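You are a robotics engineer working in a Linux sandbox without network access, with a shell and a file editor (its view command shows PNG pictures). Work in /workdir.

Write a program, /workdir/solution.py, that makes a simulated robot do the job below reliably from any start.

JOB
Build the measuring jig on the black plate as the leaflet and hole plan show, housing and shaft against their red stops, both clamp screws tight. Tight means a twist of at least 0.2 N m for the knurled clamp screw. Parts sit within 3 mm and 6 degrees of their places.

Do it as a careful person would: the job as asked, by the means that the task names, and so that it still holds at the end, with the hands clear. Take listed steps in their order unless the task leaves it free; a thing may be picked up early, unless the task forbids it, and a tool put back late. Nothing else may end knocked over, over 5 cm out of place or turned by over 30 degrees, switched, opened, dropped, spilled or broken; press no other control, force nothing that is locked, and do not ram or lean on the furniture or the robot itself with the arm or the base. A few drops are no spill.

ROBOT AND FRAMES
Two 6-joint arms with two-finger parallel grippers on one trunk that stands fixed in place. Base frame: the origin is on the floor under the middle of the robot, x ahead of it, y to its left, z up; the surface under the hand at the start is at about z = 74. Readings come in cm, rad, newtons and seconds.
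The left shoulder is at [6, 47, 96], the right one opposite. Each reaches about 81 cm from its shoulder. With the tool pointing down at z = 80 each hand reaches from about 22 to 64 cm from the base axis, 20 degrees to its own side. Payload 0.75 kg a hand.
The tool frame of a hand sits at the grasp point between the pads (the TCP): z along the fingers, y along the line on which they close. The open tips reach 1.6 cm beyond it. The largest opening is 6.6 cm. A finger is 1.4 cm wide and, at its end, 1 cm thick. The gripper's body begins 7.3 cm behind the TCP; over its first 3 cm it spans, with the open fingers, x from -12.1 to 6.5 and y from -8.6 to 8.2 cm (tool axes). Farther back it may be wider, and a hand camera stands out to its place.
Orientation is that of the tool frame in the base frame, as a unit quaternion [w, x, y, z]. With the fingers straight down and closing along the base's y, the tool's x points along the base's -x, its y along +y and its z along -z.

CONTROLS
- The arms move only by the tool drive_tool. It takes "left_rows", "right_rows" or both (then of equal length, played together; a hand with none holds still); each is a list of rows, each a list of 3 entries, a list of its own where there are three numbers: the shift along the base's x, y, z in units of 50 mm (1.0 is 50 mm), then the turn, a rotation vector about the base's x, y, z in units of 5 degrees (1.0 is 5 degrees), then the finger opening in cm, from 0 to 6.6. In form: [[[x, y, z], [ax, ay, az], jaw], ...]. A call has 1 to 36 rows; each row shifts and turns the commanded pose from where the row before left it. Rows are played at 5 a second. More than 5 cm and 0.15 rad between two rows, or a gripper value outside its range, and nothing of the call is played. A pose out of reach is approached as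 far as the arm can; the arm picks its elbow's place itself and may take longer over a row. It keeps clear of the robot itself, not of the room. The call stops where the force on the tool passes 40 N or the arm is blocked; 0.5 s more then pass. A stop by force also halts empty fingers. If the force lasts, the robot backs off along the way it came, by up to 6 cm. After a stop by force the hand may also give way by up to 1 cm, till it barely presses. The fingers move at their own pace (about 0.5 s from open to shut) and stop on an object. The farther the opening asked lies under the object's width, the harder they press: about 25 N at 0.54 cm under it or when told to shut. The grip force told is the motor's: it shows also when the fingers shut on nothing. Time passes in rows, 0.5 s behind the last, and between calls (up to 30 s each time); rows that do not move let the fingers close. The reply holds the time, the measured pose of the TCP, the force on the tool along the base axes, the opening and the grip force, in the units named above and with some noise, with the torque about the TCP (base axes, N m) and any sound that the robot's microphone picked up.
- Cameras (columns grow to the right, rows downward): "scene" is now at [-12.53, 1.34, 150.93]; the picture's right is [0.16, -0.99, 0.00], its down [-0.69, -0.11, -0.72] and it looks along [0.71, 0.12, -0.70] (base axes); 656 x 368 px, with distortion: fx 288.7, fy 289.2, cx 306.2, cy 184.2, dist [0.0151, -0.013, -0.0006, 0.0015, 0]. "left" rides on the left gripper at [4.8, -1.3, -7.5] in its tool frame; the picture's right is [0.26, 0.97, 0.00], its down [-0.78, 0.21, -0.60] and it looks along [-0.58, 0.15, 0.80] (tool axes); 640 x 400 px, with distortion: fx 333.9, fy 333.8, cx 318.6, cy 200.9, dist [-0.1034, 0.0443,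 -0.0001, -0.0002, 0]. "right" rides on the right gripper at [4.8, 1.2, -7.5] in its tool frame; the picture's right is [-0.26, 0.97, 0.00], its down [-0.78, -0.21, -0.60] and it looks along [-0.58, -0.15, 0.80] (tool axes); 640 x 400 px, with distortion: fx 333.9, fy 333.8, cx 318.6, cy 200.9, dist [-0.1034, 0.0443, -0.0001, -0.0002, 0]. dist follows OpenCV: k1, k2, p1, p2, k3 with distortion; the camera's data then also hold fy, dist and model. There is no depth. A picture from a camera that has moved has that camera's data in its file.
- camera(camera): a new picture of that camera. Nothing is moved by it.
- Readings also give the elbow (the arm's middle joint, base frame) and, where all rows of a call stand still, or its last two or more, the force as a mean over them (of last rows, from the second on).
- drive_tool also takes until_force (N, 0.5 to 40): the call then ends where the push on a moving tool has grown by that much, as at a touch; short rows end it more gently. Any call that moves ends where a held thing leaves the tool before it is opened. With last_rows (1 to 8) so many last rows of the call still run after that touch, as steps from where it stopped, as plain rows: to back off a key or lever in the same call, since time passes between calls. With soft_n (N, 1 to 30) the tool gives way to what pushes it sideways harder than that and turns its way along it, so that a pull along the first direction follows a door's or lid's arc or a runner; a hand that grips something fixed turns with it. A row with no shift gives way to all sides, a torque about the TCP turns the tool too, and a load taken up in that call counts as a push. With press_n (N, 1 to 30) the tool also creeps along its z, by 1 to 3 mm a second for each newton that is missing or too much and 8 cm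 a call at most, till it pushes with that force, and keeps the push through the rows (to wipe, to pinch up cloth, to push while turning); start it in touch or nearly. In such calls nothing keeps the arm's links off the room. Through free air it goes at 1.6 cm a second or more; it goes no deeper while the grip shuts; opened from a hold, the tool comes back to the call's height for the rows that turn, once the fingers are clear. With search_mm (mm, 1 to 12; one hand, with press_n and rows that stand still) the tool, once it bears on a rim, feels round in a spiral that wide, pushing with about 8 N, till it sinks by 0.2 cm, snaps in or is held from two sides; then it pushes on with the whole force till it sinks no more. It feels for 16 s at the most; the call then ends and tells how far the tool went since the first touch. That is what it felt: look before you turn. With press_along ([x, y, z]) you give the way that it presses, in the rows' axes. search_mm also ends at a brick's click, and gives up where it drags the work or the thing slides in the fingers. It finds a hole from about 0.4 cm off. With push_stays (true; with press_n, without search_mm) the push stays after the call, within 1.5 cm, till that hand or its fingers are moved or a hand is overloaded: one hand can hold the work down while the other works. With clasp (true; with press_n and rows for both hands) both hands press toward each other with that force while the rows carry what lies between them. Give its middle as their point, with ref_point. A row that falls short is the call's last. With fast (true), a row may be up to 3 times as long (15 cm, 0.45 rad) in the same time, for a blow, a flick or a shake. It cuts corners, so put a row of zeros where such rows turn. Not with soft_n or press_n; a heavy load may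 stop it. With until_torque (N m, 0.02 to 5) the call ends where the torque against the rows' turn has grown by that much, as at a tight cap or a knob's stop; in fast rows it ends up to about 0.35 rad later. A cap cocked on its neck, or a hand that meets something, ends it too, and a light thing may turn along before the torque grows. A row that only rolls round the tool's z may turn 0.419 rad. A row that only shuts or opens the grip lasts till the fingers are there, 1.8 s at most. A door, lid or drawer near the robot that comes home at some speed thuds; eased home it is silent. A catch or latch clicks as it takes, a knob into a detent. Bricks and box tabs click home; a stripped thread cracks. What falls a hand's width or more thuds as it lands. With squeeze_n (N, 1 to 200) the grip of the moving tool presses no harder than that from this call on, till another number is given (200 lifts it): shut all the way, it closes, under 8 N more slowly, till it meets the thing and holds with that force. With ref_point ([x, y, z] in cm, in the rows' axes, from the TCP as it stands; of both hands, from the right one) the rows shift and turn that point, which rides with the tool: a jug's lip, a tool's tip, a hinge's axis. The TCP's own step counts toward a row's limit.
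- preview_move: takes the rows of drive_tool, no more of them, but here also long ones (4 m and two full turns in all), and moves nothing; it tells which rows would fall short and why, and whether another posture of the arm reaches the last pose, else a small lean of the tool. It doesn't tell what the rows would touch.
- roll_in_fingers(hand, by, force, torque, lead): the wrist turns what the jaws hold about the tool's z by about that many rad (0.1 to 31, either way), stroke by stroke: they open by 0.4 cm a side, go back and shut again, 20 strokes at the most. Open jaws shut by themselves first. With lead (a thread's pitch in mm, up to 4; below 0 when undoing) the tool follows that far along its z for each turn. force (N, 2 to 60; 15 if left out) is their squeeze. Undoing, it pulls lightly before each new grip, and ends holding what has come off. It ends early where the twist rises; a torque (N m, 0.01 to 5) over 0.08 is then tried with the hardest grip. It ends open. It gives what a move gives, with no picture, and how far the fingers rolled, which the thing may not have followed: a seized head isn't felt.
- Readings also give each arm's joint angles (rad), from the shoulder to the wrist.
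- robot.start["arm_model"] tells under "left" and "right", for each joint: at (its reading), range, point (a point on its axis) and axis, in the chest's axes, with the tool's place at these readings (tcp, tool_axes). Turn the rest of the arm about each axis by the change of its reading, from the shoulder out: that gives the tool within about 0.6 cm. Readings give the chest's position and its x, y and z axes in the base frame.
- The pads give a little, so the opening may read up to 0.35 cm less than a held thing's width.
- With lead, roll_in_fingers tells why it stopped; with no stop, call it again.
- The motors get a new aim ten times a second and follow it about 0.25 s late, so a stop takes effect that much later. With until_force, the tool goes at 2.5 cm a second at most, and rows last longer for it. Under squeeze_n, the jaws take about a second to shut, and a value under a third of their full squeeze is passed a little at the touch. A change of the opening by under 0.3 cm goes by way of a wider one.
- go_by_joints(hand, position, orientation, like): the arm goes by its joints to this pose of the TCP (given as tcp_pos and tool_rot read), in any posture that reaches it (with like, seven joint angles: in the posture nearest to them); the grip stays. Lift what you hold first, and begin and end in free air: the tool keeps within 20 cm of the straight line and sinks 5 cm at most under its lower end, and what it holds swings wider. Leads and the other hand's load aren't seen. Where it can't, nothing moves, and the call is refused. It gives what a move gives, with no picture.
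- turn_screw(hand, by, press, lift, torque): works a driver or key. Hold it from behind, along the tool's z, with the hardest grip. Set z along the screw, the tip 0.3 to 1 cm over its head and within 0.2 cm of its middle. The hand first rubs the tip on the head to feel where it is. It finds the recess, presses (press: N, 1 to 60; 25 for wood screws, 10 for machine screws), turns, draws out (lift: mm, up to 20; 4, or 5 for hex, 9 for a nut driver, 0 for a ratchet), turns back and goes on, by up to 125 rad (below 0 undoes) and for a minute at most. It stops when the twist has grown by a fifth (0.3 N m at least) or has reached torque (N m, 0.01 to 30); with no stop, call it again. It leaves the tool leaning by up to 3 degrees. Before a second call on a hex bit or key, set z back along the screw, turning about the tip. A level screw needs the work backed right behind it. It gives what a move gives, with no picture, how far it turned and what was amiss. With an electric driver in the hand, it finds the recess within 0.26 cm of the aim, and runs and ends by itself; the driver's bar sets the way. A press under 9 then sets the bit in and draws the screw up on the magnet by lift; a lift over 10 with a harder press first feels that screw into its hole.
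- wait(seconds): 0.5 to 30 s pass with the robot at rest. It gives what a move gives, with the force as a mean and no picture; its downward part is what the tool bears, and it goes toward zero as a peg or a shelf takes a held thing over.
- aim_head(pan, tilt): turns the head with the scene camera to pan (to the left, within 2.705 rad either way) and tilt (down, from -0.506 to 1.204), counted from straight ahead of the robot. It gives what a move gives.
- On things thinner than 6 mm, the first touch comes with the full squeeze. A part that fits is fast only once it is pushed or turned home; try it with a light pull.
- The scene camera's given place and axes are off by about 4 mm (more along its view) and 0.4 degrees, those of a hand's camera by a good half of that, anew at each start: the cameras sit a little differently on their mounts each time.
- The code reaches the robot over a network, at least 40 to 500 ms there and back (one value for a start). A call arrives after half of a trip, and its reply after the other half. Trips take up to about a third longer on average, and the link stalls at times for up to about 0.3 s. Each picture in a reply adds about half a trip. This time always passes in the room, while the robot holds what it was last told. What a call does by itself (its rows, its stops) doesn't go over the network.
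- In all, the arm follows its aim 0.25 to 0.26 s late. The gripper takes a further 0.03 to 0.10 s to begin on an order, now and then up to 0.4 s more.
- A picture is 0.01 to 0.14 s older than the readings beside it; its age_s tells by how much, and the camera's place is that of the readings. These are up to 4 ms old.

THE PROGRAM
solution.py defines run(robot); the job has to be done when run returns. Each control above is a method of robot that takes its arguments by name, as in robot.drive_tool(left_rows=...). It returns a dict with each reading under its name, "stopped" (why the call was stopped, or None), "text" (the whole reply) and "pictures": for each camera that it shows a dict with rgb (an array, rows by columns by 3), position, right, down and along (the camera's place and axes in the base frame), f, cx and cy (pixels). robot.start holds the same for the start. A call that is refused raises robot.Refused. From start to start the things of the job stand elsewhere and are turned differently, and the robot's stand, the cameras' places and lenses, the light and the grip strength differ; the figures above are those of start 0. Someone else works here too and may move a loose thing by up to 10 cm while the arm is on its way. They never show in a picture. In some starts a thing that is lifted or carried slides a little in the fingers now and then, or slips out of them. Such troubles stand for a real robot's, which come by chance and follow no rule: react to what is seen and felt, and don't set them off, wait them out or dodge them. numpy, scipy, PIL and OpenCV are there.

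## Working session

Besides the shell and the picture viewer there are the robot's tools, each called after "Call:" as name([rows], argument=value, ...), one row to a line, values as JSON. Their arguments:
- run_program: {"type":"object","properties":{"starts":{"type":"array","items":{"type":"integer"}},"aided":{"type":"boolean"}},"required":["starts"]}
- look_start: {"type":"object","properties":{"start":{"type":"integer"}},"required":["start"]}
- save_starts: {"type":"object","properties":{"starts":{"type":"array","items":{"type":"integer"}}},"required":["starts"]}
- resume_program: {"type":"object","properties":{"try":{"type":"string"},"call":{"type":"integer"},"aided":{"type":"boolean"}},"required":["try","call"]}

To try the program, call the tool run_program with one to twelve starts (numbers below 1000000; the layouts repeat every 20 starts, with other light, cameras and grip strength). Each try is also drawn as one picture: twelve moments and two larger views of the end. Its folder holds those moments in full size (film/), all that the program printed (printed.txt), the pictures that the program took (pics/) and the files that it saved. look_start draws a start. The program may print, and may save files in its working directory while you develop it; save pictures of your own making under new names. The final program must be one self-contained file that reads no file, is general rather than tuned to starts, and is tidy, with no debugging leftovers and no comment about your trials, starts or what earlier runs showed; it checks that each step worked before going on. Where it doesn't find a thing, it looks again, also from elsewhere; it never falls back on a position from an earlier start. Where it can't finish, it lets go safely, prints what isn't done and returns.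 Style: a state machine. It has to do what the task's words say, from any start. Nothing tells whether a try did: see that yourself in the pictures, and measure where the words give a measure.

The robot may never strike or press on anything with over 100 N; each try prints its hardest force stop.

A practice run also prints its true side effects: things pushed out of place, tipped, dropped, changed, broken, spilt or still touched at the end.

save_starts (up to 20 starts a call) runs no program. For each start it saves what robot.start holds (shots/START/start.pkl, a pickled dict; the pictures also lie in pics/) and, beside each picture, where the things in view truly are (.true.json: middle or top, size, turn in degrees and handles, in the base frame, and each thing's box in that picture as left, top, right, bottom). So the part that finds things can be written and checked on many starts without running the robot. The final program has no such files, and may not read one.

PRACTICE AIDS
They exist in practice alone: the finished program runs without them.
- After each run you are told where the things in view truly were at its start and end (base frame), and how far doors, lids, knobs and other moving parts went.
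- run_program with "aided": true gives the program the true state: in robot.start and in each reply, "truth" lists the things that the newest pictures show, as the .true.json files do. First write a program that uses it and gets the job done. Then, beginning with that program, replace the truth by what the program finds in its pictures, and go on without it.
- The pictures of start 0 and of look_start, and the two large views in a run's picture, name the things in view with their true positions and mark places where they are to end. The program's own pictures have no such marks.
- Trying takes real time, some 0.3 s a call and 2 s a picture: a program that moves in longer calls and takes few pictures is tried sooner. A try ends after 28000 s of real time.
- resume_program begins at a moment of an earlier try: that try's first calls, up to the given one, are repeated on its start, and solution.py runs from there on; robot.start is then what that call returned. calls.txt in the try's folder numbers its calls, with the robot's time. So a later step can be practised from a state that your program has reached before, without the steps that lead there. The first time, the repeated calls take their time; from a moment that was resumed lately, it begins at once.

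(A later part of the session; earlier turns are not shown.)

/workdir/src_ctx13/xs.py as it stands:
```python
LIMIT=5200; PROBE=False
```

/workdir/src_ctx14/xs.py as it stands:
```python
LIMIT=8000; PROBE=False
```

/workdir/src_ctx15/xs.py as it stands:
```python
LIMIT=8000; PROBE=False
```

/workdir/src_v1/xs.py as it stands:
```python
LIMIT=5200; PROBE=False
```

Call:
run_program(starts=[32,65,75,77,78,81,88,89,94,140,142,150], aided=false)

```text
start 32: the program ran to its end; ended at 2671 s after 1521 calls; force stops 0; side effects: none; picture: runs/029_start32/film.png
truly, at the start (base frame, cm): blue rest post middle [55.7, 24.8, 75.6], turned 150.0 degrees; blue rest post middle [66.8, 15.0, 75.6], turned 59.0 degrees; blue rest post middle [57.6, 10.8, 74.9], turned 94.0 degrees; red stop pin middle [37.6, 35.0, 77.7], turned -90.0 degrees; red stop pin middle [43.2, 29.6, 77.7], turned -82.0 degrees; red stop pin middle [48.8, 40.4, 77.7], turned -74.0 degrees; red stop pin middle [54.4, 35.0, 77.7], turned -66.0 degrees; green heel post middle [32.0, 0.8, 76.5], turned 88.0 degrees; green heel post middle [35.1, 22.1, 76.5], turned 42.0 degrees; steel vee block middle [42.9, 24.0, 74.9], turned 14.0 degrees; steel vee block middle [59.8, 6.5, 76.1], turned 15.0 degrees; white reference ball middle [60.0, 24.7, 77.3], turned 122.0 degrees; aluminium bearing housing middle [33.5, -31.1, 75.4], turned 115.0 degrees; brass shaft middle [45.5, -42.4, 75.2], turned -68.0 degrees; yellow clamp strap middle [58.4, -34.6, 74.5], turned 7.0 degrees; yellow clamp strap middle [64.4, -21.1, 74.5], turned -112.0 degrees
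truly, at the end (base frame, cm): blue rest post middle [49.0, 5.0, 76.4], turned 94.0 degrees; blue rest post middle [46.0, 8.0, 76.4], turned 35.0 degrees; red stop pin middle [52.0, -7.0, 77.6], turned 112.0 degrees; red stop pin middle [52.0, 11.0, 77.6], turned 128.0 degrees; red stop pin middle [46.0, 14.1, 77.6], turned -90.0 degrees; green heel post middle [49.0, -1.0, 77.3], turned 167.0 degrees; green heel post middle [40.0, 8.0, 77.3], turned -72.0 degrees; steel vee block middle [43.0, -7.0, 76.9], turned -90.0 degrees; steel vee block middle [49.0, -7.0, 76.9], turned 90.0 degrees; white reference ball middle [40.0, 17.0, 78.1], turned -115.0 degrees; aluminium bearing housing middle [48.1, 8.1, 79.4], turned -90.0 degrees; brass shaft middle [46.4, -7.0, 79.0], turned 90.0 degrees; yellow clamp strap middle [48.9, 2.0, 79.7], turned -90.0 degrees; yellow clamp strap middle [43.1, 8.0, 79.7], turned 179.0 degrees; knurled clamp screw middle [43.0, 8.0, 78.8], turned -72.0 degrees; knurled clamp screw middle [49.0, 2.0, 78.8], turned -2.0 degrees
Setback: the housing has slipped out of the fingers
Setback: the clamp screw has shifted
The jig is built.

start 65: the program ran to its end; ended at 2651 s after 1501 calls; force stops 0; side effects: none; picture: runs/029_start65/film.png
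truly, at the start (base frame, cm): blue rest post middle [28.2, 18.5, 74.9], turned -104.0 degrees; blue rest post middle [57.7, 49.2, 75.6], turned 118.0 degrees; blue rest post middle [52.6, 27.9, 75.6], turned 179.0 degrees; red stop pin middle [32.6, 40.0, 77.7], turned -90.0 degrees; red stop pin middle [38.2, 34.6, 77.7], turned -82.0 degrees; red stop pin middle [43.8, 45.4, 77.7], turned -74.0 degrees; red stop pin middle [49.4, 40.0, 77.7], turned -66.0 degrees; green heel post middle [24.9, 23.3, 74.8], turned 49.0 degrees; green heel post middle [54.7, 6.9, 76.5], turned -75.0 degrees; steel vee block middle [34.7, 51.3, 76.1], turned 66.0 degrees; steel vee block middle [23.5, 31.6, 76.1], turned 84.0 degrees; white reference ball middle [46.9, 49.4, 77.3], turned 98.0 degrees; aluminium bearing housing middle [38.2, -16.6, 75.4], turned 12.0 degrees; brass shaft middle [46.3, -34.4, 75.2], turned 163.0 degrees; yellow clamp strap middle [27.0, -33.6, 74.5], turned -12.0 degrees; yellow clamp strap middle [26.7, 5.2, 74.5], turned 18.0 degrees
truly, at the end (base frame, cm): red stop pin middle [47.1, -2.0, 77.6], turned 28.0 degrees; red stop pin middle [47.1, 16.0, 77.6], turned -100.0 degrees; red stop pin middle [41.0, 19.1, 77.6], turned 169.0 degrees; red stop pin middle [47.1, 10.0, 77.6], turned 105.0 degrees; green heel post middle [35.0, 13.0, 77.3], turned 28.0 degrees; green heel post middle [44.0, 4.0, 77.3], turned -98.0 degrees; steel vee block middle [44.0, -2.0, 76.9], turned -90.0 degrees; steel vee block middle [38.0, -2.0, 76.9], turned -90.0 degrees; white reference ball middle [35.0, 22.0, 78.1], turned 89.0 degrees; aluminium bearing housing middle [43.2, 13.2, 79.4], turned -90.0 degrees; brass shaft middle [41.5, -2.0, 79.0], turned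 -90.0 degrees; yellow clamp strap middle [38.0, 13.1, 79.7], turned -179.0 degrees; yellow clamp strap middle [44.0, 7.0, 79.7], turned -90.0 degrees; knurled clamp screw middle [38.0, 13.0, 78.8], turned -84.0 degrees; knurled clamp screw middle [44.0, 7.0, 78.8], turned -97.0 degrees
Setback: the housing has slipped out of the fingers
The jig is built.

start 75: the program ran to its end; ended at 2276 s after 1354 calls; force stops 0; side effects: none; picture: runs/029_start75/film.png
truly, at the start (base frame, cm): blue rest post middle [32.9, 24.9, 75.6], turned 112.0 degrees; blue rest post middle [27.7, 14.0, 75.6], turned -23.0 degrees; blue rest post middle [32.0, 2.6, 75.6], turned -1.0 degrees; red stop pin middle [37.6, 35.0, 77.7], turned -90.0 degrees; red stop pin middle [43.2, 29.6, 77.7], turned -82.0 degrees; red stop pin middle [48.8, 40.4, 77.7], turned -74.0 degrees; red stop pin middle [54.4, 35.0, 77.7], turned -66.0 degrees; green heel post middle [28.7, 17.8, 76.5], turned -77.0 degrees; green heel post middle [61.3, 32.9, 76.5], turned -118.0 degrees; steel vee block middle [31.2, 47.0, 76.1], turned -85.0 degrees; steel vee block middle [46.1, 49.3, 76.1], turned 103.0 degrees; white reference ball middle [29.9, 51.6, 77.3], turned -138.0 degrees; aluminium bearing housing middle [36.3, -20.4, 75.4], turned 32.0 degrees; brass shaft middle [47.4, -39.2, 75.2], turned -13.0 degrees; yellow clamp strap middle [48.3, -25.2, 74.5], turned -7.0 degrees; yellow clamp strap middle [64.0, -34.0, 74.5], turned 5.0 degrees
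truly, at the end (base frame, cm): red stop pin middle [46.0, 14.1, 77.6], turned 87.0 degrees; red stop pin middle [52.0, -7.0, 77.6], turned 89.0 degrees; red stop pin middle [52.0, 5.0, 77.6], turned 36.0 degrees; red stop pin middle [52.1, 11.0, 77.6], turned 57.0 degrees; green heel post middle [40.0, 8.0, 77.3], turned -75.0 degrees; green heel post middle [49.0, -1.0, 77.3], turned -100.0 degrees; steel vee block middle [43.0, -7.0, 76.9], turned 90.0 degrees; steel vee block middle [49.0, -7.0, 76.9], turned 90.0 degrees; white reference ball middle [40.0, 17.0, 78.1], turned -7.0 degrees; aluminium bearing housing middle [48.2, 8.0, 79.4], turned -91.0 degrees; brass shaft middle [46.4, -7.0, 79.0], turned 90.0 degrees; yellow clamp strap middle [48.9, 2.0, 79.7], turned -89.0 degrees; yellow clamp strap middle [43.0, 8.0, 79.7], turned 180.0 degrees; knurled clamp screw middle [43.0, 8.0, 78.8], turned -102.0 degrees; knurled clamp screw middle [49.0, 2.0, 78.8], turned -41.0 degrees
The jig is built.

start 77: the program ran to its end; ended at 2098 s after 1259 calls; force stops 0; side effects: none; picture: runs/029_start77/film.png
truly, at the start (base frame, cm): blue rest post middle [42.4, 54.8, 75.6], turned 54.0 degrees; blue rest post middle [59.3, 13.2, 75.6], turned 179.0 degrees; blue rest post middle [25.3, 15.0, 75.6], turned -171.0 degrees; red stop pin middle [32.6, 40.0, 77.7], turned -90.0 degrees; red stop pin middle [38.2, 34.6, 77.7], turned -82.0 degrees; red stop pin middle [43.8, 45.4, 77.7], turned -74.0 degrees; red stop pin middle [49.4, 40.0, 77.7], turned -66.0 degrees; green heel post middle [26.5, 28.8, 76.5], turned -26.0 degrees; green heel post middle [55.2, 7.5, 76.5], turned -174.0 degrees; steel vee block middle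 [36.2, 53.9, 76.1], turned 97.0 degrees; steel vee block middle [26.1, 54.5, 76.1], turned 117.0 degrees; white reference ball middle [25.0, 46.3, 77.3], turned 95.0 degrees; aluminium bearing housing middle [29.0, -17.5, 75.4], turned -63.0 degrees; brass shaft middle [38.1, -39.6, 75.2], turned -104.0 degrees; yellow clamp strap middle [63.1, -6.6, 74.5], turned -105.0 degrees; yellow clamp strap middle [45.1, -19.6, 74.5], turned 82.0 degrees
truly, at the end (base frame, cm): red stop pin middle [47.0, -2.0, 77.6], turned 77.0 degrees; red stop pin middle [41.0, 19.0, 77.6], turned 142.0 degrees; red stop pin middle [47.0, 16.0, 77.6], turned -34.0 degrees; red stop pin middle [47.1, 10.0, 77.6], turned 27.0 degrees; green heel post middle [44.0, 4.0, 77.3], turned -152.0 degrees; green heel post middle [35.0, 13.0, 77.3], turned 10.0 degrees; steel vee block middle [38.0, -2.0, 76.9], turned 90.0 degrees; steel vee block middle [44.0, -2.0, 76.9], turned -90.0 degrees; white reference ball middle [35.0, 22.0, 78.1], turned -8.0 degrees; aluminium bearing housing middle [43.2, 13.0, 79.4], turned -90.0 degrees; brass shaft middle [41.4, -2.0, 79.0], turned 90.0 degrees; yellow clamp strap middle [38.0, 13.0, 79.7], turned 179.0 degrees; yellow clamp strap middle [44.0, 7.0, 79.7], turned -91.0 degrees; knurled clamp screw middle [44.0, 7.0, 78.8], turned -46.0 degrees; knurled clamp screw middle [38.0, 13.0, 78.8], turned 93.0 degrees; leaflet middle [63.4, 42.5, 87.3], turned -95.0 degrees
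The jig is built.

start 78: the program ran to its end; ended at 2630 s after 1649 calls; force stops 0; side effects: none; picture: runs/029_start78/film.png
truly, at the start (base frame, cm): blue rest post middle [60.4, 29.4, 74.9], turned 92.0 degrees; blue rest post middle [51.6, 25.6, 75.3], turned -125.0 degrees; blue rest post middle [63.0, 18.1, 75.6], turned -119.0 degrees; red stop pin middle [37.6, 35.0, 77.7], turned -90.0 degrees; red stop pin middle [43.2, 29.6, 77.7], turned -82.0 degrees; red stop pin middle [48.8, 40.4, 77.7], turned -74.0 degrees; red stop pin middle [54.4, 35.0, 77.7], turned -66.0 degrees; green heel post middle [62.0, 8.9, 76.5], turned 114.0 degrees; green heel post middle [36.2, 23.1, 76.5], turned 66.0 degrees; steel vee block middle [47.2, 24.8, 75.6], turned 91.0 degrees; steel vee block middle [64.2, 45.4, 76.1], turned -22.0 degrees; white reference ball middle [31.8, 14.3, 77.3], turned -49.0 degrees; aluminium bearing housing middle [32.4, -22.2, 75.4], turned 100.0 degrees; brass shaft middle [52.7, -40.5, 75.2], turned 111.0 degrees; yellow clamp strap middle [31.9, -9.0, 74.5], turned 22.0 degrees; yellow clamp strap middle [44.7, -28.1, 74.5], turned 19.0 degrees
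truly, at the end (base frame, cm): red stop pin middle [52.0, -7.0, 77.6], turned 81.0 degrees; red stop pin middle [52.0, 5.0, 77.6], turned 44.0 degrees; red stop pin middle [46.0, 14.1, 77.6], turned -70.0 degrees; red stop pin middle [52.0, 11.0, 77.6], turned -67.0 degrees; green heel post middle [40.0, 8.0, 77.3], turned -149.0 degrees; green heel post middle [49.0, -1.0, 77.3], turned -172.0 degrees; steel vee block middle [43.0, -7.0, 76.9], turned -90.0 degrees; steel vee block middle [49.0, -7.0, 76.9], turned -90.0 degrees; white reference ball middle [40.0, 17.0, 78.1], turned -71.0 degrees; aluminium bearing housing middle [48.1, 8.0, 79.4], turned -91.0 degrees; brass shaft middle [46.4, -7.0, 79.0], turned -90.0 degrees; yellow clamp strap middle [48.9, 2.0, 79.7], turned -89.0 degrees; yellow clamp strap middle [43.0, 8.0, 79.7], turned 179.0 degrees; knurled clamp screw middle [49.0, 2.0, 78.8], turned -26.0 degrees; knurled clamp screw middle [43.0, 8.0, 78.8], turned -98.0 degrees
Setback: the rest post has shifted
Setback: the housing has slipped out of the fingers
Setback: the housing has slid too far in the fingers
Setback: the housing is not well seated at the rests
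The jig is built.

start 81: the program ran to its end; ended at 2368 s after 1548 calls; force stops 0; side effects: none; picture: runs/029_start81/film.png
truly, at the start (base frame, cm): blue rest post middle [60.6, 19.9, 75.6], turned 148.0 degrees; blue rest post middle [59.6, 26.8, 75.6], turned -171.0 degrees; blue rest post middle [31.5, 16.8, 75.6], turned -78.0 degrees; red stop pin middle [37.6, 35.0, 77.7], turned -90.0 degrees; red stop pin middle [43.2, 29.6, 77.7], turned -82.0 degrees; red stop pin middle [48.8, 40.4, 77.7], turned -74.0 degrees; red stop pin middle [54.4, 35.0, 77.7], turned -66.0 degrees; green heel post middle [28.6, 23.7, 76.5], turned -26.0 degrees; green heel post middle [34.8, 49.9, 76.5], turned 123.0 degrees; steel vee block middle [32.1, 13.0, 76.1], turned 17.0 degrees; steel vee block middle [58.4, 2.5, 75.4], turned -145.0 degrees; white reference ball middle [31.8, 39.7, 77.3], turned -37.0 degrees; aluminium bearing housing middle [33.8, -19.3, 75.4], turned -73.0 degrees; brass shaft middle [38.0, -34.5, 75.2], turned 119.0 degrees; yellow clamp strap middle [32.6, 5.9, 74.5], turned 140.0 degrees; yellow clamp strap middle [59.2, 7.9, 74.5], turned -117.0 degrees
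truly, at the end (base frame, cm): red stop pin middle [52.0, -7.0, 77.6], turned 90.0 degrees; red stop pin middle [52.0, 5.0, 77.6], turned 89.0 degrees; red stop pin middle [52.0, 11.0, 77.6], turned 100.0 degrees; red stop pin middle [46.0, 14.0, 77.6], turned -57.0 degrees; green heel post middle [40.0, 8.0, 77.3], turned -38.0 degrees; green heel post middle [49.0, -1.0, 77.3], turned 170.0 degrees; steel vee block middle [49.0, -7.0, 76.9], turned -90.0 degrees; steel vee block middle [43.0, -7.0, 76.9], turned -90.0 degrees; white reference ball middle [40.0, 17.0, 78.1], turned -139.0 degrees; aluminium bearing housing middle [48.1, 8.0, 79.4], turned -90.0 degrees; brass shaft middle [46.4, -7.0, 79.0], turned -90.0 degrees; yellow clamp strap middle [49.0, 1.9, 79.7], turned -90.0 degrees; yellow clamp strap middle [43.0, 8.0, 79.7], turned 179.0 degrees; knurled clamp screw middle [43.0, 8.0, 78.8], turned -121.0 degrees; knurled clamp screw middle [49.0, 2.0, 78.8], turned -4.0 degrees
Setback: the left arm was stopped: stopped in row 8 (left hand): the arm was blocked; the commanded pose is now the measured one
Setback: the left arm was stopped: stopped in row 7 (left hand): the arm was blocked; the commanded pose is now the measured one
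The jig is built.

start 88: the program ran to its end; ended at 2300 s after 1378 calls; force stops 0; side effects: none; picture: runs/029_start88/film.png
truly, at the start (base frame, cm): blue rest post middle [62.7, 28.0, 75.6], turned 132.0 degrees; blue rest post middle [31.1, 43.7, 75.6], turned 9.0 degrees; blue rest post middle [29.7, 12.2, 75.6], turned 79.0 degrees; red stop pin middle [37.6, 35.0, 77.7], turned -90.0 degrees; red stop pin middle [43.2, 29.6, 77.7], turned -82.0 degrees; red stop pin middle [48.8, 40.4, 77.7], turned -74.0 degrees; red stop pin middle [54.4, 35.0, 77.7], turned -66.0 degrees; green heel post middle [58.2, 44.2, 76.5], turned -116.0 degrees; green heel post middle [30.9, 16.7, 76.5], turned -98.0 degrees; steel vee block middle [48.9, 20.7, 76.7], turned -151.0 degrees; steel vee block middle [58.1, 18.8, 76.1], turned 121.0 degrees; white reference ball middle [32.1, 28.9, 77.3], turned -94.0 degrees; aluminium bearing housing middle [43.7, -22.4, 75.4], turned 116.0 degrees; brass shaft middle [55.8, -33.4, 75.2], turned 40.0 degrees; yellow clamp strap middle [63.1, 13.4, 74.5], turned 94.0 degrees; yellow clamp strap middle [32.3, -10.1, 74.5], turned 139.0 degrees
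truly, at the end (base frame, cm): blue rest post middle [46.0, 8.0, 76.4], turned 106.0 degrees; red stop pin middle [52.0, -7.0, 77.6], turned 56.0 degrees; red stop pin middle [46.0, 14.1, 77.6], turned -100.0 degrees; red stop pin middle [52.0, 5.0, 77.6], turned 85.0 degrees; green heel post middle [49.0, -1.0, 77.3], turned -56.0 degrees; green heel post middle [40.0, 8.0, 77.3], turned -92.0 degrees; steel vee block middle [49.0, -7.0, 76.9], turned 90.0 degrees; steel vee block middle [43.0, -7.0, 76.9], turned 90.0 degrees; white reference ball middle [40.0, 17.0, 78.1], turned -151.0 degrees; aluminium bearing housing middle [48.1, 8.1, 79.4], turned -90.0 degrees; brass shaft middle [46.4, -7.0, 79.0], turned -90.0 degrees; yellow clamp strap middle [43.1, 8.0, 79.7], turned 179.0 degrees; yellow clamp strap middle [49.0, 2.0, 79.7], turned -91.0 degrees; knurled clamp screw middle [49.0, 2.0, 78.8], turned -25.0 degrees; knurled clamp screw middle [43.0, 8.0, 78.8], turned -103.0 degrees
The jig is built.

start 89: the program ran to its end; ended at 3084 s after 1796 calls; force stops 0; side effects: none; picture: runs/029_start89/film.png
truly, at the start (base frame, cm): blue rest post middle [69.3, 47.5, 75.6], turned -122.0 degrees; blue rest post middle [63.6, 43.5, 75.6], turned -128.0 degrees; blue rest post middle [48.1, 49.7, 75.6], turned -89.0 degrees; red stop pin middle [37.6, 35.0, 77.7], turned -90.0 degrees; red stop pin middle [43.2, 29.6, 77.7], turned -82.0 degrees; red stop pin middle [48.8, 40.4, 77.7], turned -74.0 degrees; red stop pin middle [54.4, 35.0, 77.7], turned -66.0 degrees; green heel post middle [61.5, 16.0, 76.5], turned -91.0 degrees; green heel post middle [34.9, 46.1, 76.5], turned -71.0 degrees; steel vee block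 middle [65.0, 31.1, 76.1], turned -17.0 degrees; steel vee block middle [31.3, 41.7, 76.1], turned -120.0 degrees; white reference ball middle [55.7, 49.1, 77.3], turned 135.0 degrees; aluminium bearing housing middle [39.6, -24.6, 75.4], turned -16.0 degrees; brass shaft middle [47.0, -34.1, 75.6], turned -90.0 degrees; yellow clamp strap middle [37.5, -41.4, 74.5], turned -59.0 degrees; yellow clamp strap middle [65.6, -26.1, 74.5], turned -10.0 degrees
truly, at the end (base frame, cm): blue rest post middle [46.0, 8.0, 76.4], turned -136.0 degrees; red stop pin middle [46.0, 14.1, 77.6], turned -146.0 degrees; red stop pin middle [52.1, -7.0, 77.6], turned 93.0 degrees; red stop pin middle [52.0, 5.0, 77.6], turned 47.0 degrees; green heel post middle [40.0, 8.0, 77.3], turned 146.0 degrees; green heel post middle [49.0, -1.0, 77.3], turned -11.0 degrees; steel vee block middle [43.0, -7.0, 76.9], turned -90.0 degrees; steel vee block middle [49.0, -7.0, 76.9], turned -90.0 degrees; white reference ball middle [40.0, 17.0, 78.1], turned 16.0 degrees; aluminium bearing housing middle [48.1, 8.1, 79.4], turned -90.0 degrees; brass shaft middle [46.5, -7.0, 79.0], turned 90.0 degrees; yellow clamp strap middle [48.9, 2.0, 79.7], turned -89.0 degrees; yellow clamp strap middle [43.0, 8.0, 79.7], turned 178.0 degrees; knurled clamp screw middle [43.0, 8.0, 78.8], turned -34.0 degrees; knurled clamp screw middle [49.0, 2.0, 78.8], turned 3.0 degrees
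Setback: the shaft has slipped out of the fingers
Setback: the housing has slid too far in the fingers
Setback: the housing is not where it was
Setback: the housing has slid too far in the fingers
Setback: the housing has slid too far in the fingers
Setback: the housing is not well seated at the rests
The jig is built.

start 94: the program ran to its end; ended at 2870 s after 1687 calls; force stops 0; side effects: none; picture: runs/029_start94/film.png
truly, at the start (base frame, cm): blue rest post middle [35.5, 19.3, 75.6], turned -36.0 degrees; blue rest post middle [30.6, 33.1, 75.6], turned 168.0 degrees; blue rest post middle [28.9, 25.9, 75.6], turned 6.0 degrees; red stop pin middle [37.6, 35.0, 77.7], turned -90.0 degrees; red stop pin middle [43.2, 29.6, 77.7], turned -82.0 degrees; red stop pin middle [48.8, 40.4, 77.7], turned -74.0 degrees; red stop pin middle [54.4, 35.0, 77.7], turned -66.0 degrees; green heel post middle [47.5, 20.9, 77.1], turned -126.0 degrees; green heel post middle [29.6, 5.3, 76.5], turned 79.0 degrees; steel vee block middle [63.1, 35.2, 76.1], turned 82.0 degrees; steel vee block middle [61.4, 25.5, 76.1], turned -21.0 degrees; white reference ball middle [48.1, 53.7, 77.3], turned 124.0 degrees; aluminium bearing housing middle [37.5, -24.3, 75.4], turned 76.0 degrees; brass shaft middle [62.0, -35.7, 75.2], turned 159.0 degrees; yellow clamp strap middle [50.3, -19.8, 74.5], turned -145.0 degrees; yellow clamp strap middle [58.2, 1.2, 74.5], turned -78.0 degrees
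truly, at the end (base frame, cm): blue rest post middle [46.0, 8.0, 76.4], turned -133.0 degrees; red stop pin middle [52.0, 5.0, 77.6], turned 128.0 degrees; red stop pin middle [52.0, -7.0, 77.6], turned 101.0 degrees; red stop pin middle [52.0, 11.0, 77.6], turned -77.0 degrees; red stop pin middle [46.0, 14.0, 77.6], turned -76.0 degrees; green heel post middle [40.0, 8.0, 77.3], turned -180.0 degrees; green heel post middle [49.0, -1.0, 77.3], turned 79.0 degrees; steel vee block middle [43.0, -7.0, 76.9], turned 90.0 degrees; steel vee block middle [49.0, -7.0, 76.9], turned -90.0 degrees; white reference ball middle [40.0, 17.0, 78.1], turned 103.0 degrees; aluminium bearing housing middle [48.1, 8.0, 79.4], turned -91.0 degrees; brass shaft middle [46.4, -7.0, 79.0], turned 90.0 degrees; yellow clamp strap middle [43.0, 8.0, 79.7], turned -180.0 degrees; yellow clamp strap middle [49.0, 2.0, 79.7], turned -89.0 degrees; knurled clamp screw middle [49.0, 2.0, 78.8], turned -42.0 degrees; knurled clamp screw middle [43.0, 8.0, 78.8], turned 171.0 degrees
Setback: the vee block is not where it was
Setback: the vee block is not well seated at D9
Setback: the vee block has shifted
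The jig is built.

start 140: the program ran to its end; ended at 2161 s after 1398 calls; force stops 0; side effects: none; picture: runs/029_start140/film.png
truly, at the start (base frame, cm): blue rest post middle [29.5, 18.0, 75.6], turned -150.0 degrees; blue rest post middle [34.1, 18.3, 75.6], turned 170.0 degrees; blue rest post middle [32.1, 22.2, 75.6], turned 133.0 degrees; red stop pin middle [37.6, 35.0, 77.7], turned -90.0 degrees; red stop pin middle [43.2, 29.6, 77.7], turned -82.0 degrees; red stop pin middle [48.8, 40.4, 77.7], turned -74.0 degrees; red stop pin middle [54.4, 35.0, 77.7], turned -66.0 degrees; green heel post middle [34.0, 3.1, 76.5], turned -118.0 degrees; green heel post middle [40.2, 22.7, 76.5], turned 110.0 degrees; steel vee block middle [55.0, 50.3, 76.1], turned 138.0 degrees; steel vee block middle [62.9, 25.6, 76.1], turned -178.0 degrees; white reference ball middle [31.1, 12.5, 77.3], turned -119.0 degrees; aluminium bearing housing middle [40.8, -23.1, 75.4], turned -153.0 degrees; brass shaft middle [49.9, -38.1, 75.2], turned -57.0 degrees; yellow clamp strap middle [33.0, -35.6, 74.5], turned -77.0 degrees; yellow clamp strap middle [52.5, -14.1, 74.5], turned 19.0 degrees
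truly, at the end (base frame, cm): blue rest post middle [49.0, 11.0, 76.4], turned 101.0 degrees; red stop pin middle [52.1, 11.0, 77.6], turned 103.0 degrees; red stop pin middle [52.0, 5.0, 77.6], turned 102.0 degrees; red stop pin middle [52.1, -7.0, 77.6], turned 51.0 degrees; red stop pin middle [46.0, 14.0, 77.6], turned -131.0 degrees; green heel post middle [49.0, -1.0, 77.3], turned -92.0 degrees; green heel post middle [40.0, 8.0, 77.3], turned 78.0 degrees; steel vee block middle [49.0, -7.0, 76.9], turned -90.0 degrees; steel vee block middle [43.0, -7.0, 76.9], turned 90.0 degrees; white reference ball middle [40.0, 17.0, 78.1], turned -51.0 degrees; aluminium bearing housing middle [48.2, 7.9, 79.4], turned -91.0 degrees; brass shaft middle [46.5, -7.0, 79.0], turned 90.0 degrees; yellow clamp strap middle [49.0, 2.0, 79.7], turned -91.0 degrees; yellow clamp strap middle [43.0, 8.0, 79.7], turned 180.0 degrees; knurled clamp screw middle [43.0, 8.0, 78.8], turned -24.0 degrees; knurled clamp screw middle [49.0, 2.0, 78.8], turned -38.0 degrees
Setback: the strap has shifted
The jig is built.

start 142: the program ran to its end; ended at 3110 s after 1875 calls; force stops 0; side effects: none; picture: runs/029_start142/film.png
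truly, at the start (base frame, cm): blue rest post middle [57.8, 41.9, 75.6], turned -165.0 degrees; blue rest post middle [53.9, 34.2, 75.3], turned -13.0 degrees; blue rest post middle [39.5, 4.8, 75.6], turned -10.0 degrees; red stop pin middle [47.6, 25.0, 77.7], turned -90.0 degrees; red stop pin middle [53.2, 19.6, 77.7], turned -82.0 degrees; red stop pin middle [58.8, 30.4, 77.7], turned -74.0 degrees; red stop pin middle [64.4, 25.0, 77.7], turned -66.0 degrees; green heel post middle [63.2, 37.2, 76.5], turned -120.0 degrees; green heel post middle [43.3, 9.7, 76.5], turned -175.0 degrees; steel vee block middle [42.4, 25.7, 76.1], turned -40.0 degrees; steel vee block middle [66.9, 13.3, 74.7], turned 17.0 degrees; white reference ball middle [49.8, 40.5, 77.3], turned -137.0 degrees; aluminium bearing housing middle [45.6, -29.1, 75.4], turned 22.0 degrees; brass shaft middle [51.0, -51.0, 75.2], turned -97.0 degrees; yellow clamp strap middle [72.4, -47.0, 74.5], turned 103.0 degrees; yellow clamp strap middle [41.5, -16.8, 74.5], turned -41.0 degrees
truly, at the end (base frame, cm): blue rest post middle [56.0, -2.0, 76.4], turned -66.0 degrees; red stop pin middle [62.1, -17.0, 77.6], turned 49.0 degrees; red stop pin middle [62.0, 1.0, 77.6], turned -30.0 degrees; red stop pin middle [56.0, 4.0, 77.6], turned -128.0 degrees; red stop pin middle [62.1, -5.0, 77.6], turned -107.0 degrees; green heel post middle [50.0, -2.0, 77.3], turned -123.0 degrees; green heel post middle [59.0, -11.0, 77.3], turned -168.0 degrees; steel vee block middle [59.0, -17.0, 76.9], turned 90.0 degrees; steel vee block middle [53.0, -17.0, 76.9], turned 90.0 degrees; white reference ball middle [50.0, 7.0, 78.1], turned 28.0 degrees; aluminium bearing housing middle [58.2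, -2.0, 79.4], turned -90.0 degrees; brass shaft middle [56.5, -17.0, 79.0], turned 90.0 degrees; yellow clamp strap middle [53.0, -2.0, 79.7], turned 180.0 degrees; yellow clamp strap middle [58.9, -8.0, 79.7], turned -89.0 degrees; knurled clamp screw middle [59.0, -8.0, 78.8], turned -55.0 degrees; knurled clamp screw middle [53.0, -2.0, 78.8], turned -99.0 degrees
Setback: the vee block has slid too far in the fingers
Setback: the vee block is not where it was
Setback: the rest post is not where it was
Setback: the housing is not well seated at the rests
The jig is built.

start 150: the program ran to its end; ended at 2950 s after 1881 calls; force stops 0; side effects: none; picture: runs/029_start150/film.png
truly, at the start (base frame, cm): blue rest post middle [39.3, 2.9, 75.6], turned 46.0 degrees; blue rest post middle [43.2, 3.5, 75.6], turned 103.0 degrees; blue rest post middle [38.4, 16.9, 75.6], turned -147.0 degrees; red stop pin middle [47.6, 30.0, 77.7], turned -90.0 degrees; red stop pin middle [53.2, 24.6, 77.7], turned -82.0 degrees; red stop pin middle [58.8, 35.4, 77.7], turned -74.0 degrees; red stop pin middle [64.4, 30.0, 77.7], turned -66.0 degrees; green heel post middle [46.6, -6.3, 76.5], turned -159.0 degrees; green heel post middle [41.8, 12.2, 76.5], turned -101.0 degrees; steel vee block middle [68.7, 12.4, 76.1], turned -98.0 degrees; steel vee block middle [68.2, 28.5, 76.1], turned 33.0 degrees; white reference ball middle [52.4, 20.0, 74.9], turned -89.0 degrees; aluminium bearing housing middle [45.5, -29.9, 75.4], turned 43.0 degrees; brass shaft middle [63.1, -50.5, 75.2], turned -74.0 degrees; yellow clamp strap middle [42.3, -12.5, 74.5], turned 88.0 degrees; yellow clamp strap middle [43.8, -43.7, 74.5], turned 40.0 degrees
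truly, at the end (base frame, cm): red stop pin middle [62.2, 6.0, 77.6], turned 125.0 degrees; red stop pin middle [56.0, 9.1, 77.6], turned 175.0 degrees; red stop pin middle [62.0, -12.0, 77.6], turned -141.0 degrees; red stop pin middle [62.1, 0.0, 77.6], turned -137.0 degrees; green heel post middle [59.0, -6.0, 77.3], turned -77.0 degrees; green heel post middle [50.0, 3.0, 77.3], turned 147.0 degrees; steel vee block middle [53.0, -12.0, 76.9], turned -90.0 degrees; steel vee block middle [59.0, -12.0, 76.9], turned -90.0 degrees; white reference ball middle [50.0, 12.0, 78.1], turned 42.0 degrees; aluminium bearing housing middle [58.3, 3.1, 79.4], turned -90.0 degrees; brass shaft middle [56.4, -12.0, 79.0], turned -90.0 degrees; yellow clamp strap middle [53.0, 3.0, 79.7], turned -180.0 degrees; yellow clamp strap middle [58.9, -3.0, 79.7], turned -88.0 degrees; knurled clamp screw middle [59.0, -3.0, 78.8], turned -40.0 degrees; knurled clamp screw middle [53.0, 3.0, 78.8], turned -161.0 degrees
Setback: the fingers have no proper hold of the clamp screw
Setback: the fingers do not get to the reference ball
The jig is built.
```

```bash
cd /workdir; cp solution.py final_v2.py; cp -r src src_029; ls runs/029_start150 runs/029_start150/film; for s in 32 65 78 89 81 142; do echo == $s; grep -n -i -E "thud|left the tool|blocked|crack" runs/029_start$s/calls.txt | cut -c1-220 | head -6; done; head -3 runs/029_start32/calls.txt | cut -c1-300
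```

```text
runs/029_start150:
calls.txt
film
film.png
pics
printed.txt
solution.py

runs/029_start150/film:
00_0s.png
01_71s.png
02_154s.png
03_250s.png
04_478s.png
05_746s.png
06_1024s.png
07_1405s.png
08_1924s.png
09_2247s.png
10_2625s.png
11_2950s.png
== 32
== 65
== 78
== 89
== 81
== 142
1 0.9 s go_by_joints
2 3.4 s drive_tool
3 4.3 s go_by_joints
```

View /workdir/runs/029_start150/film.png

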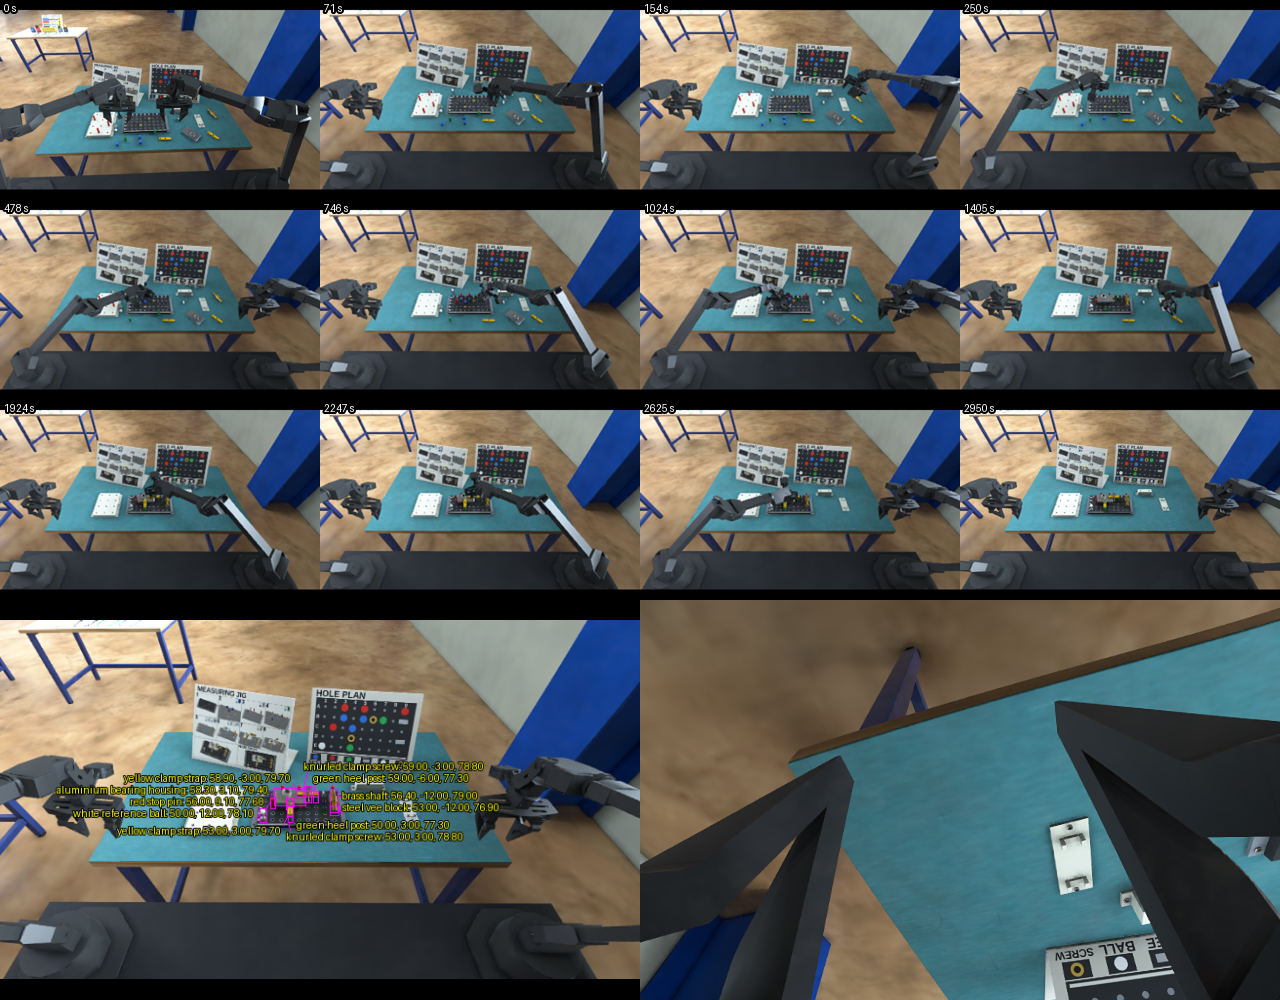

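```bash
cd /workdir; cat > t6.py <<'EOF'
import os,cv2,numpy as np,json
S=[32,65,75,77,78,81,88,89,94,140,142,150]
ims=[]
for s in S:
    d='runs/029_start%d/pics/'%s
    n=sorted([x for x in os.listdir(d) if x.endswith('png') and not x.startswith('000_')],key=lambda x:int(x.split('_')[0]))[-3:]
    I=[cv2.imread(d+x) for x in n]
    red=[((i[...,2].astype(int)-i[...,1]>70)&(i[...,2].astype(int)-i[...,0]>70)).sum() for i in I]
    i=I[int(np.argmax(red))].copy(); cv2.putText(i,str(s),(8,30),0,1,(0,255,255),2); ims.append(cv2.resize(i,(560,350)))
cv2.imwrite('v.png',np.vstack([np.hstack(ims[k:k+3]) for k in range(0,12,3)]))
EOF
python3 t6.py; cmp solution.py runs/029_start150/solution.py && echo same; grep -n -E "open\(|pickle|LOG|MARK|import os|truth" solution.py
```

```text
same
2287:            self.open(arm)
2295:    def open(self, arm, room=JAW_ROOM):
2398:        self.open(arm)
2413:        self.open(arm, Planner(self.cell, thing).jaw_room(arm.tool(), self.width) if seat in JIG else JAW_ROOM)
2493:        self.open(arm)
2764:                self.worker.open(arm)
```

View /workdir/v.png

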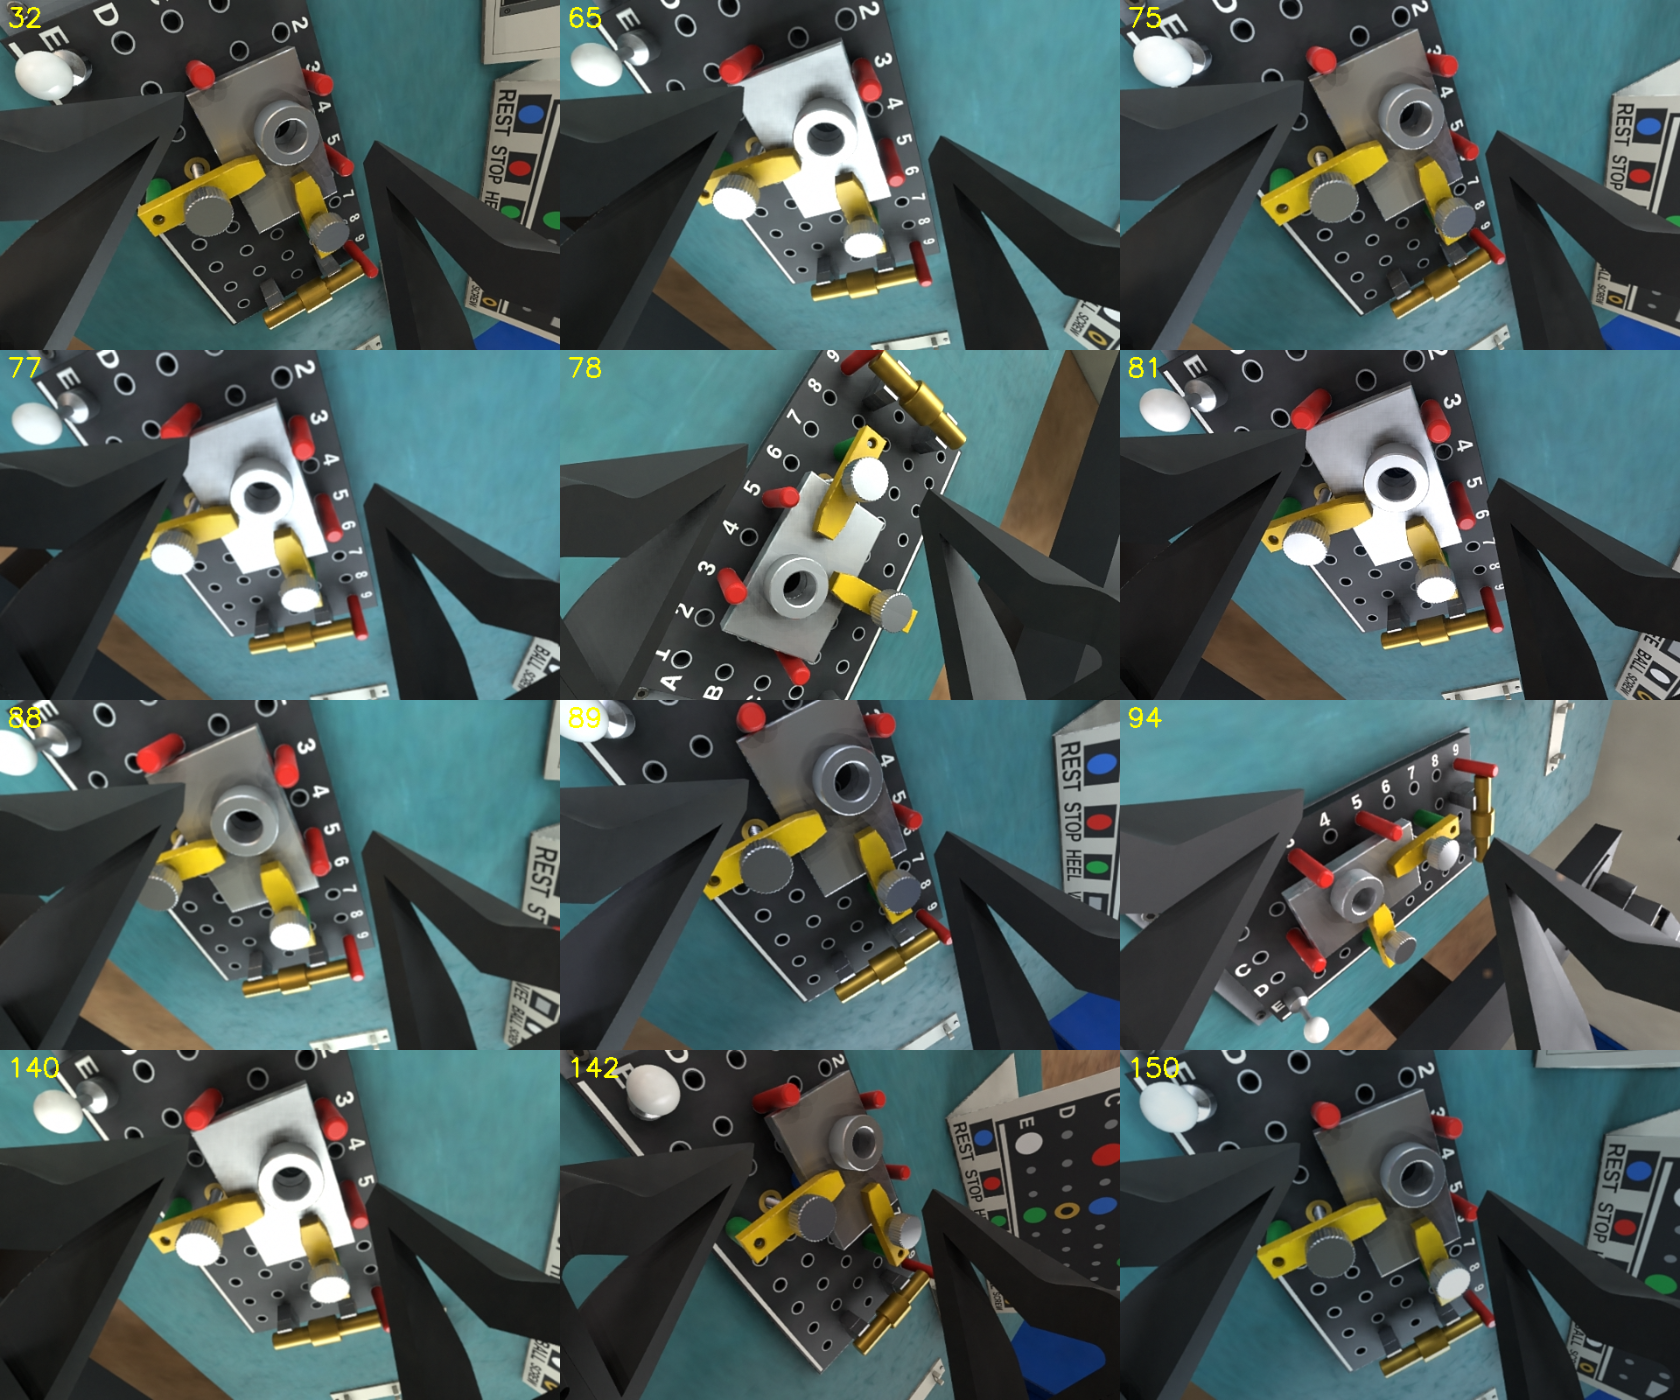

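```bash
cd /workdir; cat src/xs.py; ./build.sh xh xs
```

```text
LIMIT=5000
UNDEFINED EXP in run
```

Call:
run_program(starts=[81,89], aided=true)

```text
start 81: the program ran to its end; ended at 2246 s after 1454 calls; force stops 5, the hardest at 40 N; side effects: none; picture: runs/030_start81/film.png
truly, at the start (base frame, cm): blue rest post middle [60.6, 19.9, 75.6], turned 148.0 degrees; blue rest post middle [59.6, 26.8, 75.6], turned -171.0 degrees; blue rest post middle [31.5, 16.8, 75.6], turned -78.0 degrees; red stop pin middle [37.6, 35.0, 77.7], turned -90.0 degrees; red stop pin middle [43.2, 29.6, 77.7], turned -82.0 degrees; red stop pin middle [48.8, 40.4, 77.7], turned -74.0 degrees; red stop pin middle [54.4, 35.0, 77.7], turned -66.0 degrees; green heel post middle [28.6, 23.7, 76.5], turned -26.0 degrees; green heel post middle [34.8, 49.9, 76.5], turned 123.0 degrees; steel vee block middle [32.1, 13.0, 76.1], turned 17.0 degrees; steel vee block middle [58.4, 2.5, 75.4], turned -145.0 degrees; white reference ball middle [31.8, 39.7, 77.3], turned -37.0 degrees; aluminium bearing housing middle [33.8, -19.3, 75.4], turned -73.0 degrees; brass shaft middle [38.0, -34.5, 75.2], turned 119.0 degrees; yellow clamp strap middle [32.6, 5.9, 74.5], turned 140.0 degrees; yellow clamp strap middle [59.2, 7.9, 74.5], turned -117.0 degrees
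truly, at the end (base frame, cm): blue rest post middle [46.0, 8.0, 76.4], turned 130.0 degrees; red stop pin middle [52.0, 5.0, 77.6], turned 91.0 degrees; red stop pin middle [52.1, -7.0, 77.6], turned 89.0 degrees; red stop pin middle [46.0, 14.1, 77.6], turned -101.0 degrees; red stop pin middle [52.0, 11.0, 77.6], turned 112.0 degrees; green heel post middle [40.0, 8.0, 77.3], turned -24.0 degrees; green heel post middle [49.0, -1.0, 77.3], turned -175.0 degrees; steel vee block middle [49.0, -7.0, 76.9], turned -91.0 degrees; steel vee block middle [43.0, -7.0, 76.9], turned -90.0 degrees; white reference ball middle [40.0, 17.0, 78.1], turned -153.0 degrees; aluminium bearing housing middle [48.1, 8.1, 79.4], turned -90.0 degrees; brass shaft middle [46.5, -7.0, 79.0], turned -90.0 degrees; yellow clamp strap middle [49.0, 2.0, 79.7], turned -90.0 degrees; yellow clamp strap middle [43.0, 8.0, 79.7], turned 178.0 degrees; knurled clamp screw middle [43.0, 8.0, 78.8], turned -100.0 degrees; knurled clamp screw middle [49.0, 2.0, 78.8], turned -10.0 degrees
Setback: the left arm was stopped: stopped in row 7 (left hand): the arm was blocked; the commanded pose is now the measured one
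Setback: the left arm was stopped: stopped in row 8 (left hand): the arm was blocked; the commanded pose is now the measured one
Setback: the left arm was stopped: stopped in row 5 (left hand): the force on the tool passed its limit at 40 N (the readings are from after the stop); the commanded pose is now the measured one
Setback: the left arm was stopped: stopped in row 6 (left hand): the force on the tool passed its limit at 40 N (the readings are from after the stop); the commanded pose is now the measured one
The jig is built.

start 89: the program ran to its end; ended at 2810 s after 1625 calls; force stops 0; side effects: none; picture: runs/030_start89/film.png
truly, at the start (base frame, cm): blue rest post middle [69.3, 47.5, 75.6], turned -122.0 degrees; blue rest post middle [63.6, 43.5, 75.6], turned -128.0 degrees; blue rest post middle [48.1, 49.7, 75.6], turned -89.0 degrees; red stop pin middle [37.6, 35.0, 77.7], turned -90.0 degrees; red stop pin middle [43.2, 29.6, 77.7], turned -82.0 degrees; red stop pin middle [48.8, 40.4, 77.7], turned -74.0 degrees; red stop pin middle [54.4, 35.0, 77.7], turned -66.0 degrees; green heel post middle [61.5, 16.0, 76.5], turned -91.0 degrees; green heel post middle [34.9, 46.1, 76.5], turned -71.0 degrees; steel vee block middle [65.0, 31.1, 76.1], turned -17.0 degrees; steel vee block middle [31.3, 41.7, 76.1], turned -120.0 degrees; white reference ball middle [55.7, 49.1, 77.3], turned 135.0 degrees; aluminium bearing housing middle [39.6, -24.6, 75.4], turned -16.0 degrees; brass shaft middle [47.0, -34.1, 75.6], turned -90.0 degrees; yellow clamp strap middle [37.5, -41.4, 74.5], turned -59.0 degrees; yellow clamp strap middle [65.6, -26.1, 74.5], turned -10.0 degrees
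truly, at the end (base frame, cm): red stop pin middle [52.0, -7.0, 77.6], turned 75.0 degrees; red stop pin middle [52.0, 5.0, 77.6], turned 47.0 degrees; red stop pin middle [52.0, 11.0, 77.6], turned 95.0 degrees; red stop pin middle [46.0, 14.1, 77.6], turned 147.0 degrees; green heel post middle [40.0, 8.0, 77.3], turned 152.0 degrees; green heel post middle [49.0, -1.0, 77.3], turned -12.0 degrees; steel vee block middle [43.0, -7.0, 76.9], turned -90.0 degrees; steel vee block middle [49.0, -7.0, 76.9], turned -89.0 degrees; white reference ball middle [40.0, 17.0, 78.1], turned 16.0 degrees; aluminium bearing housing middle [48.1, 8.1, 79.4], turned -90.0 degrees; brass shaft middle [46.4, -7.0, 79.0], turned 90.0 degrees; yellow clamp strap middle [49.0, 2.0, 79.7], turned -89.0 degrees; yellow clamp strap middle [43.0, 8.0, 79.7], turned 180.0 degrees; knurled clamp screw middle [43.0, 8.0, 78.8], turned -58.0 degrees; knurled clamp screw middle [49.0, 2.0, 78.8], turned -11.0 degrees
Setback: the rest post is not where it was
Setback: the housing has slid too far in the fingers
Setback: the housing has slid too far in the fingers
Setback: the housing is not well seated at the rests
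Setback: the strap has slipped out of the fingers
The jig is built.
```

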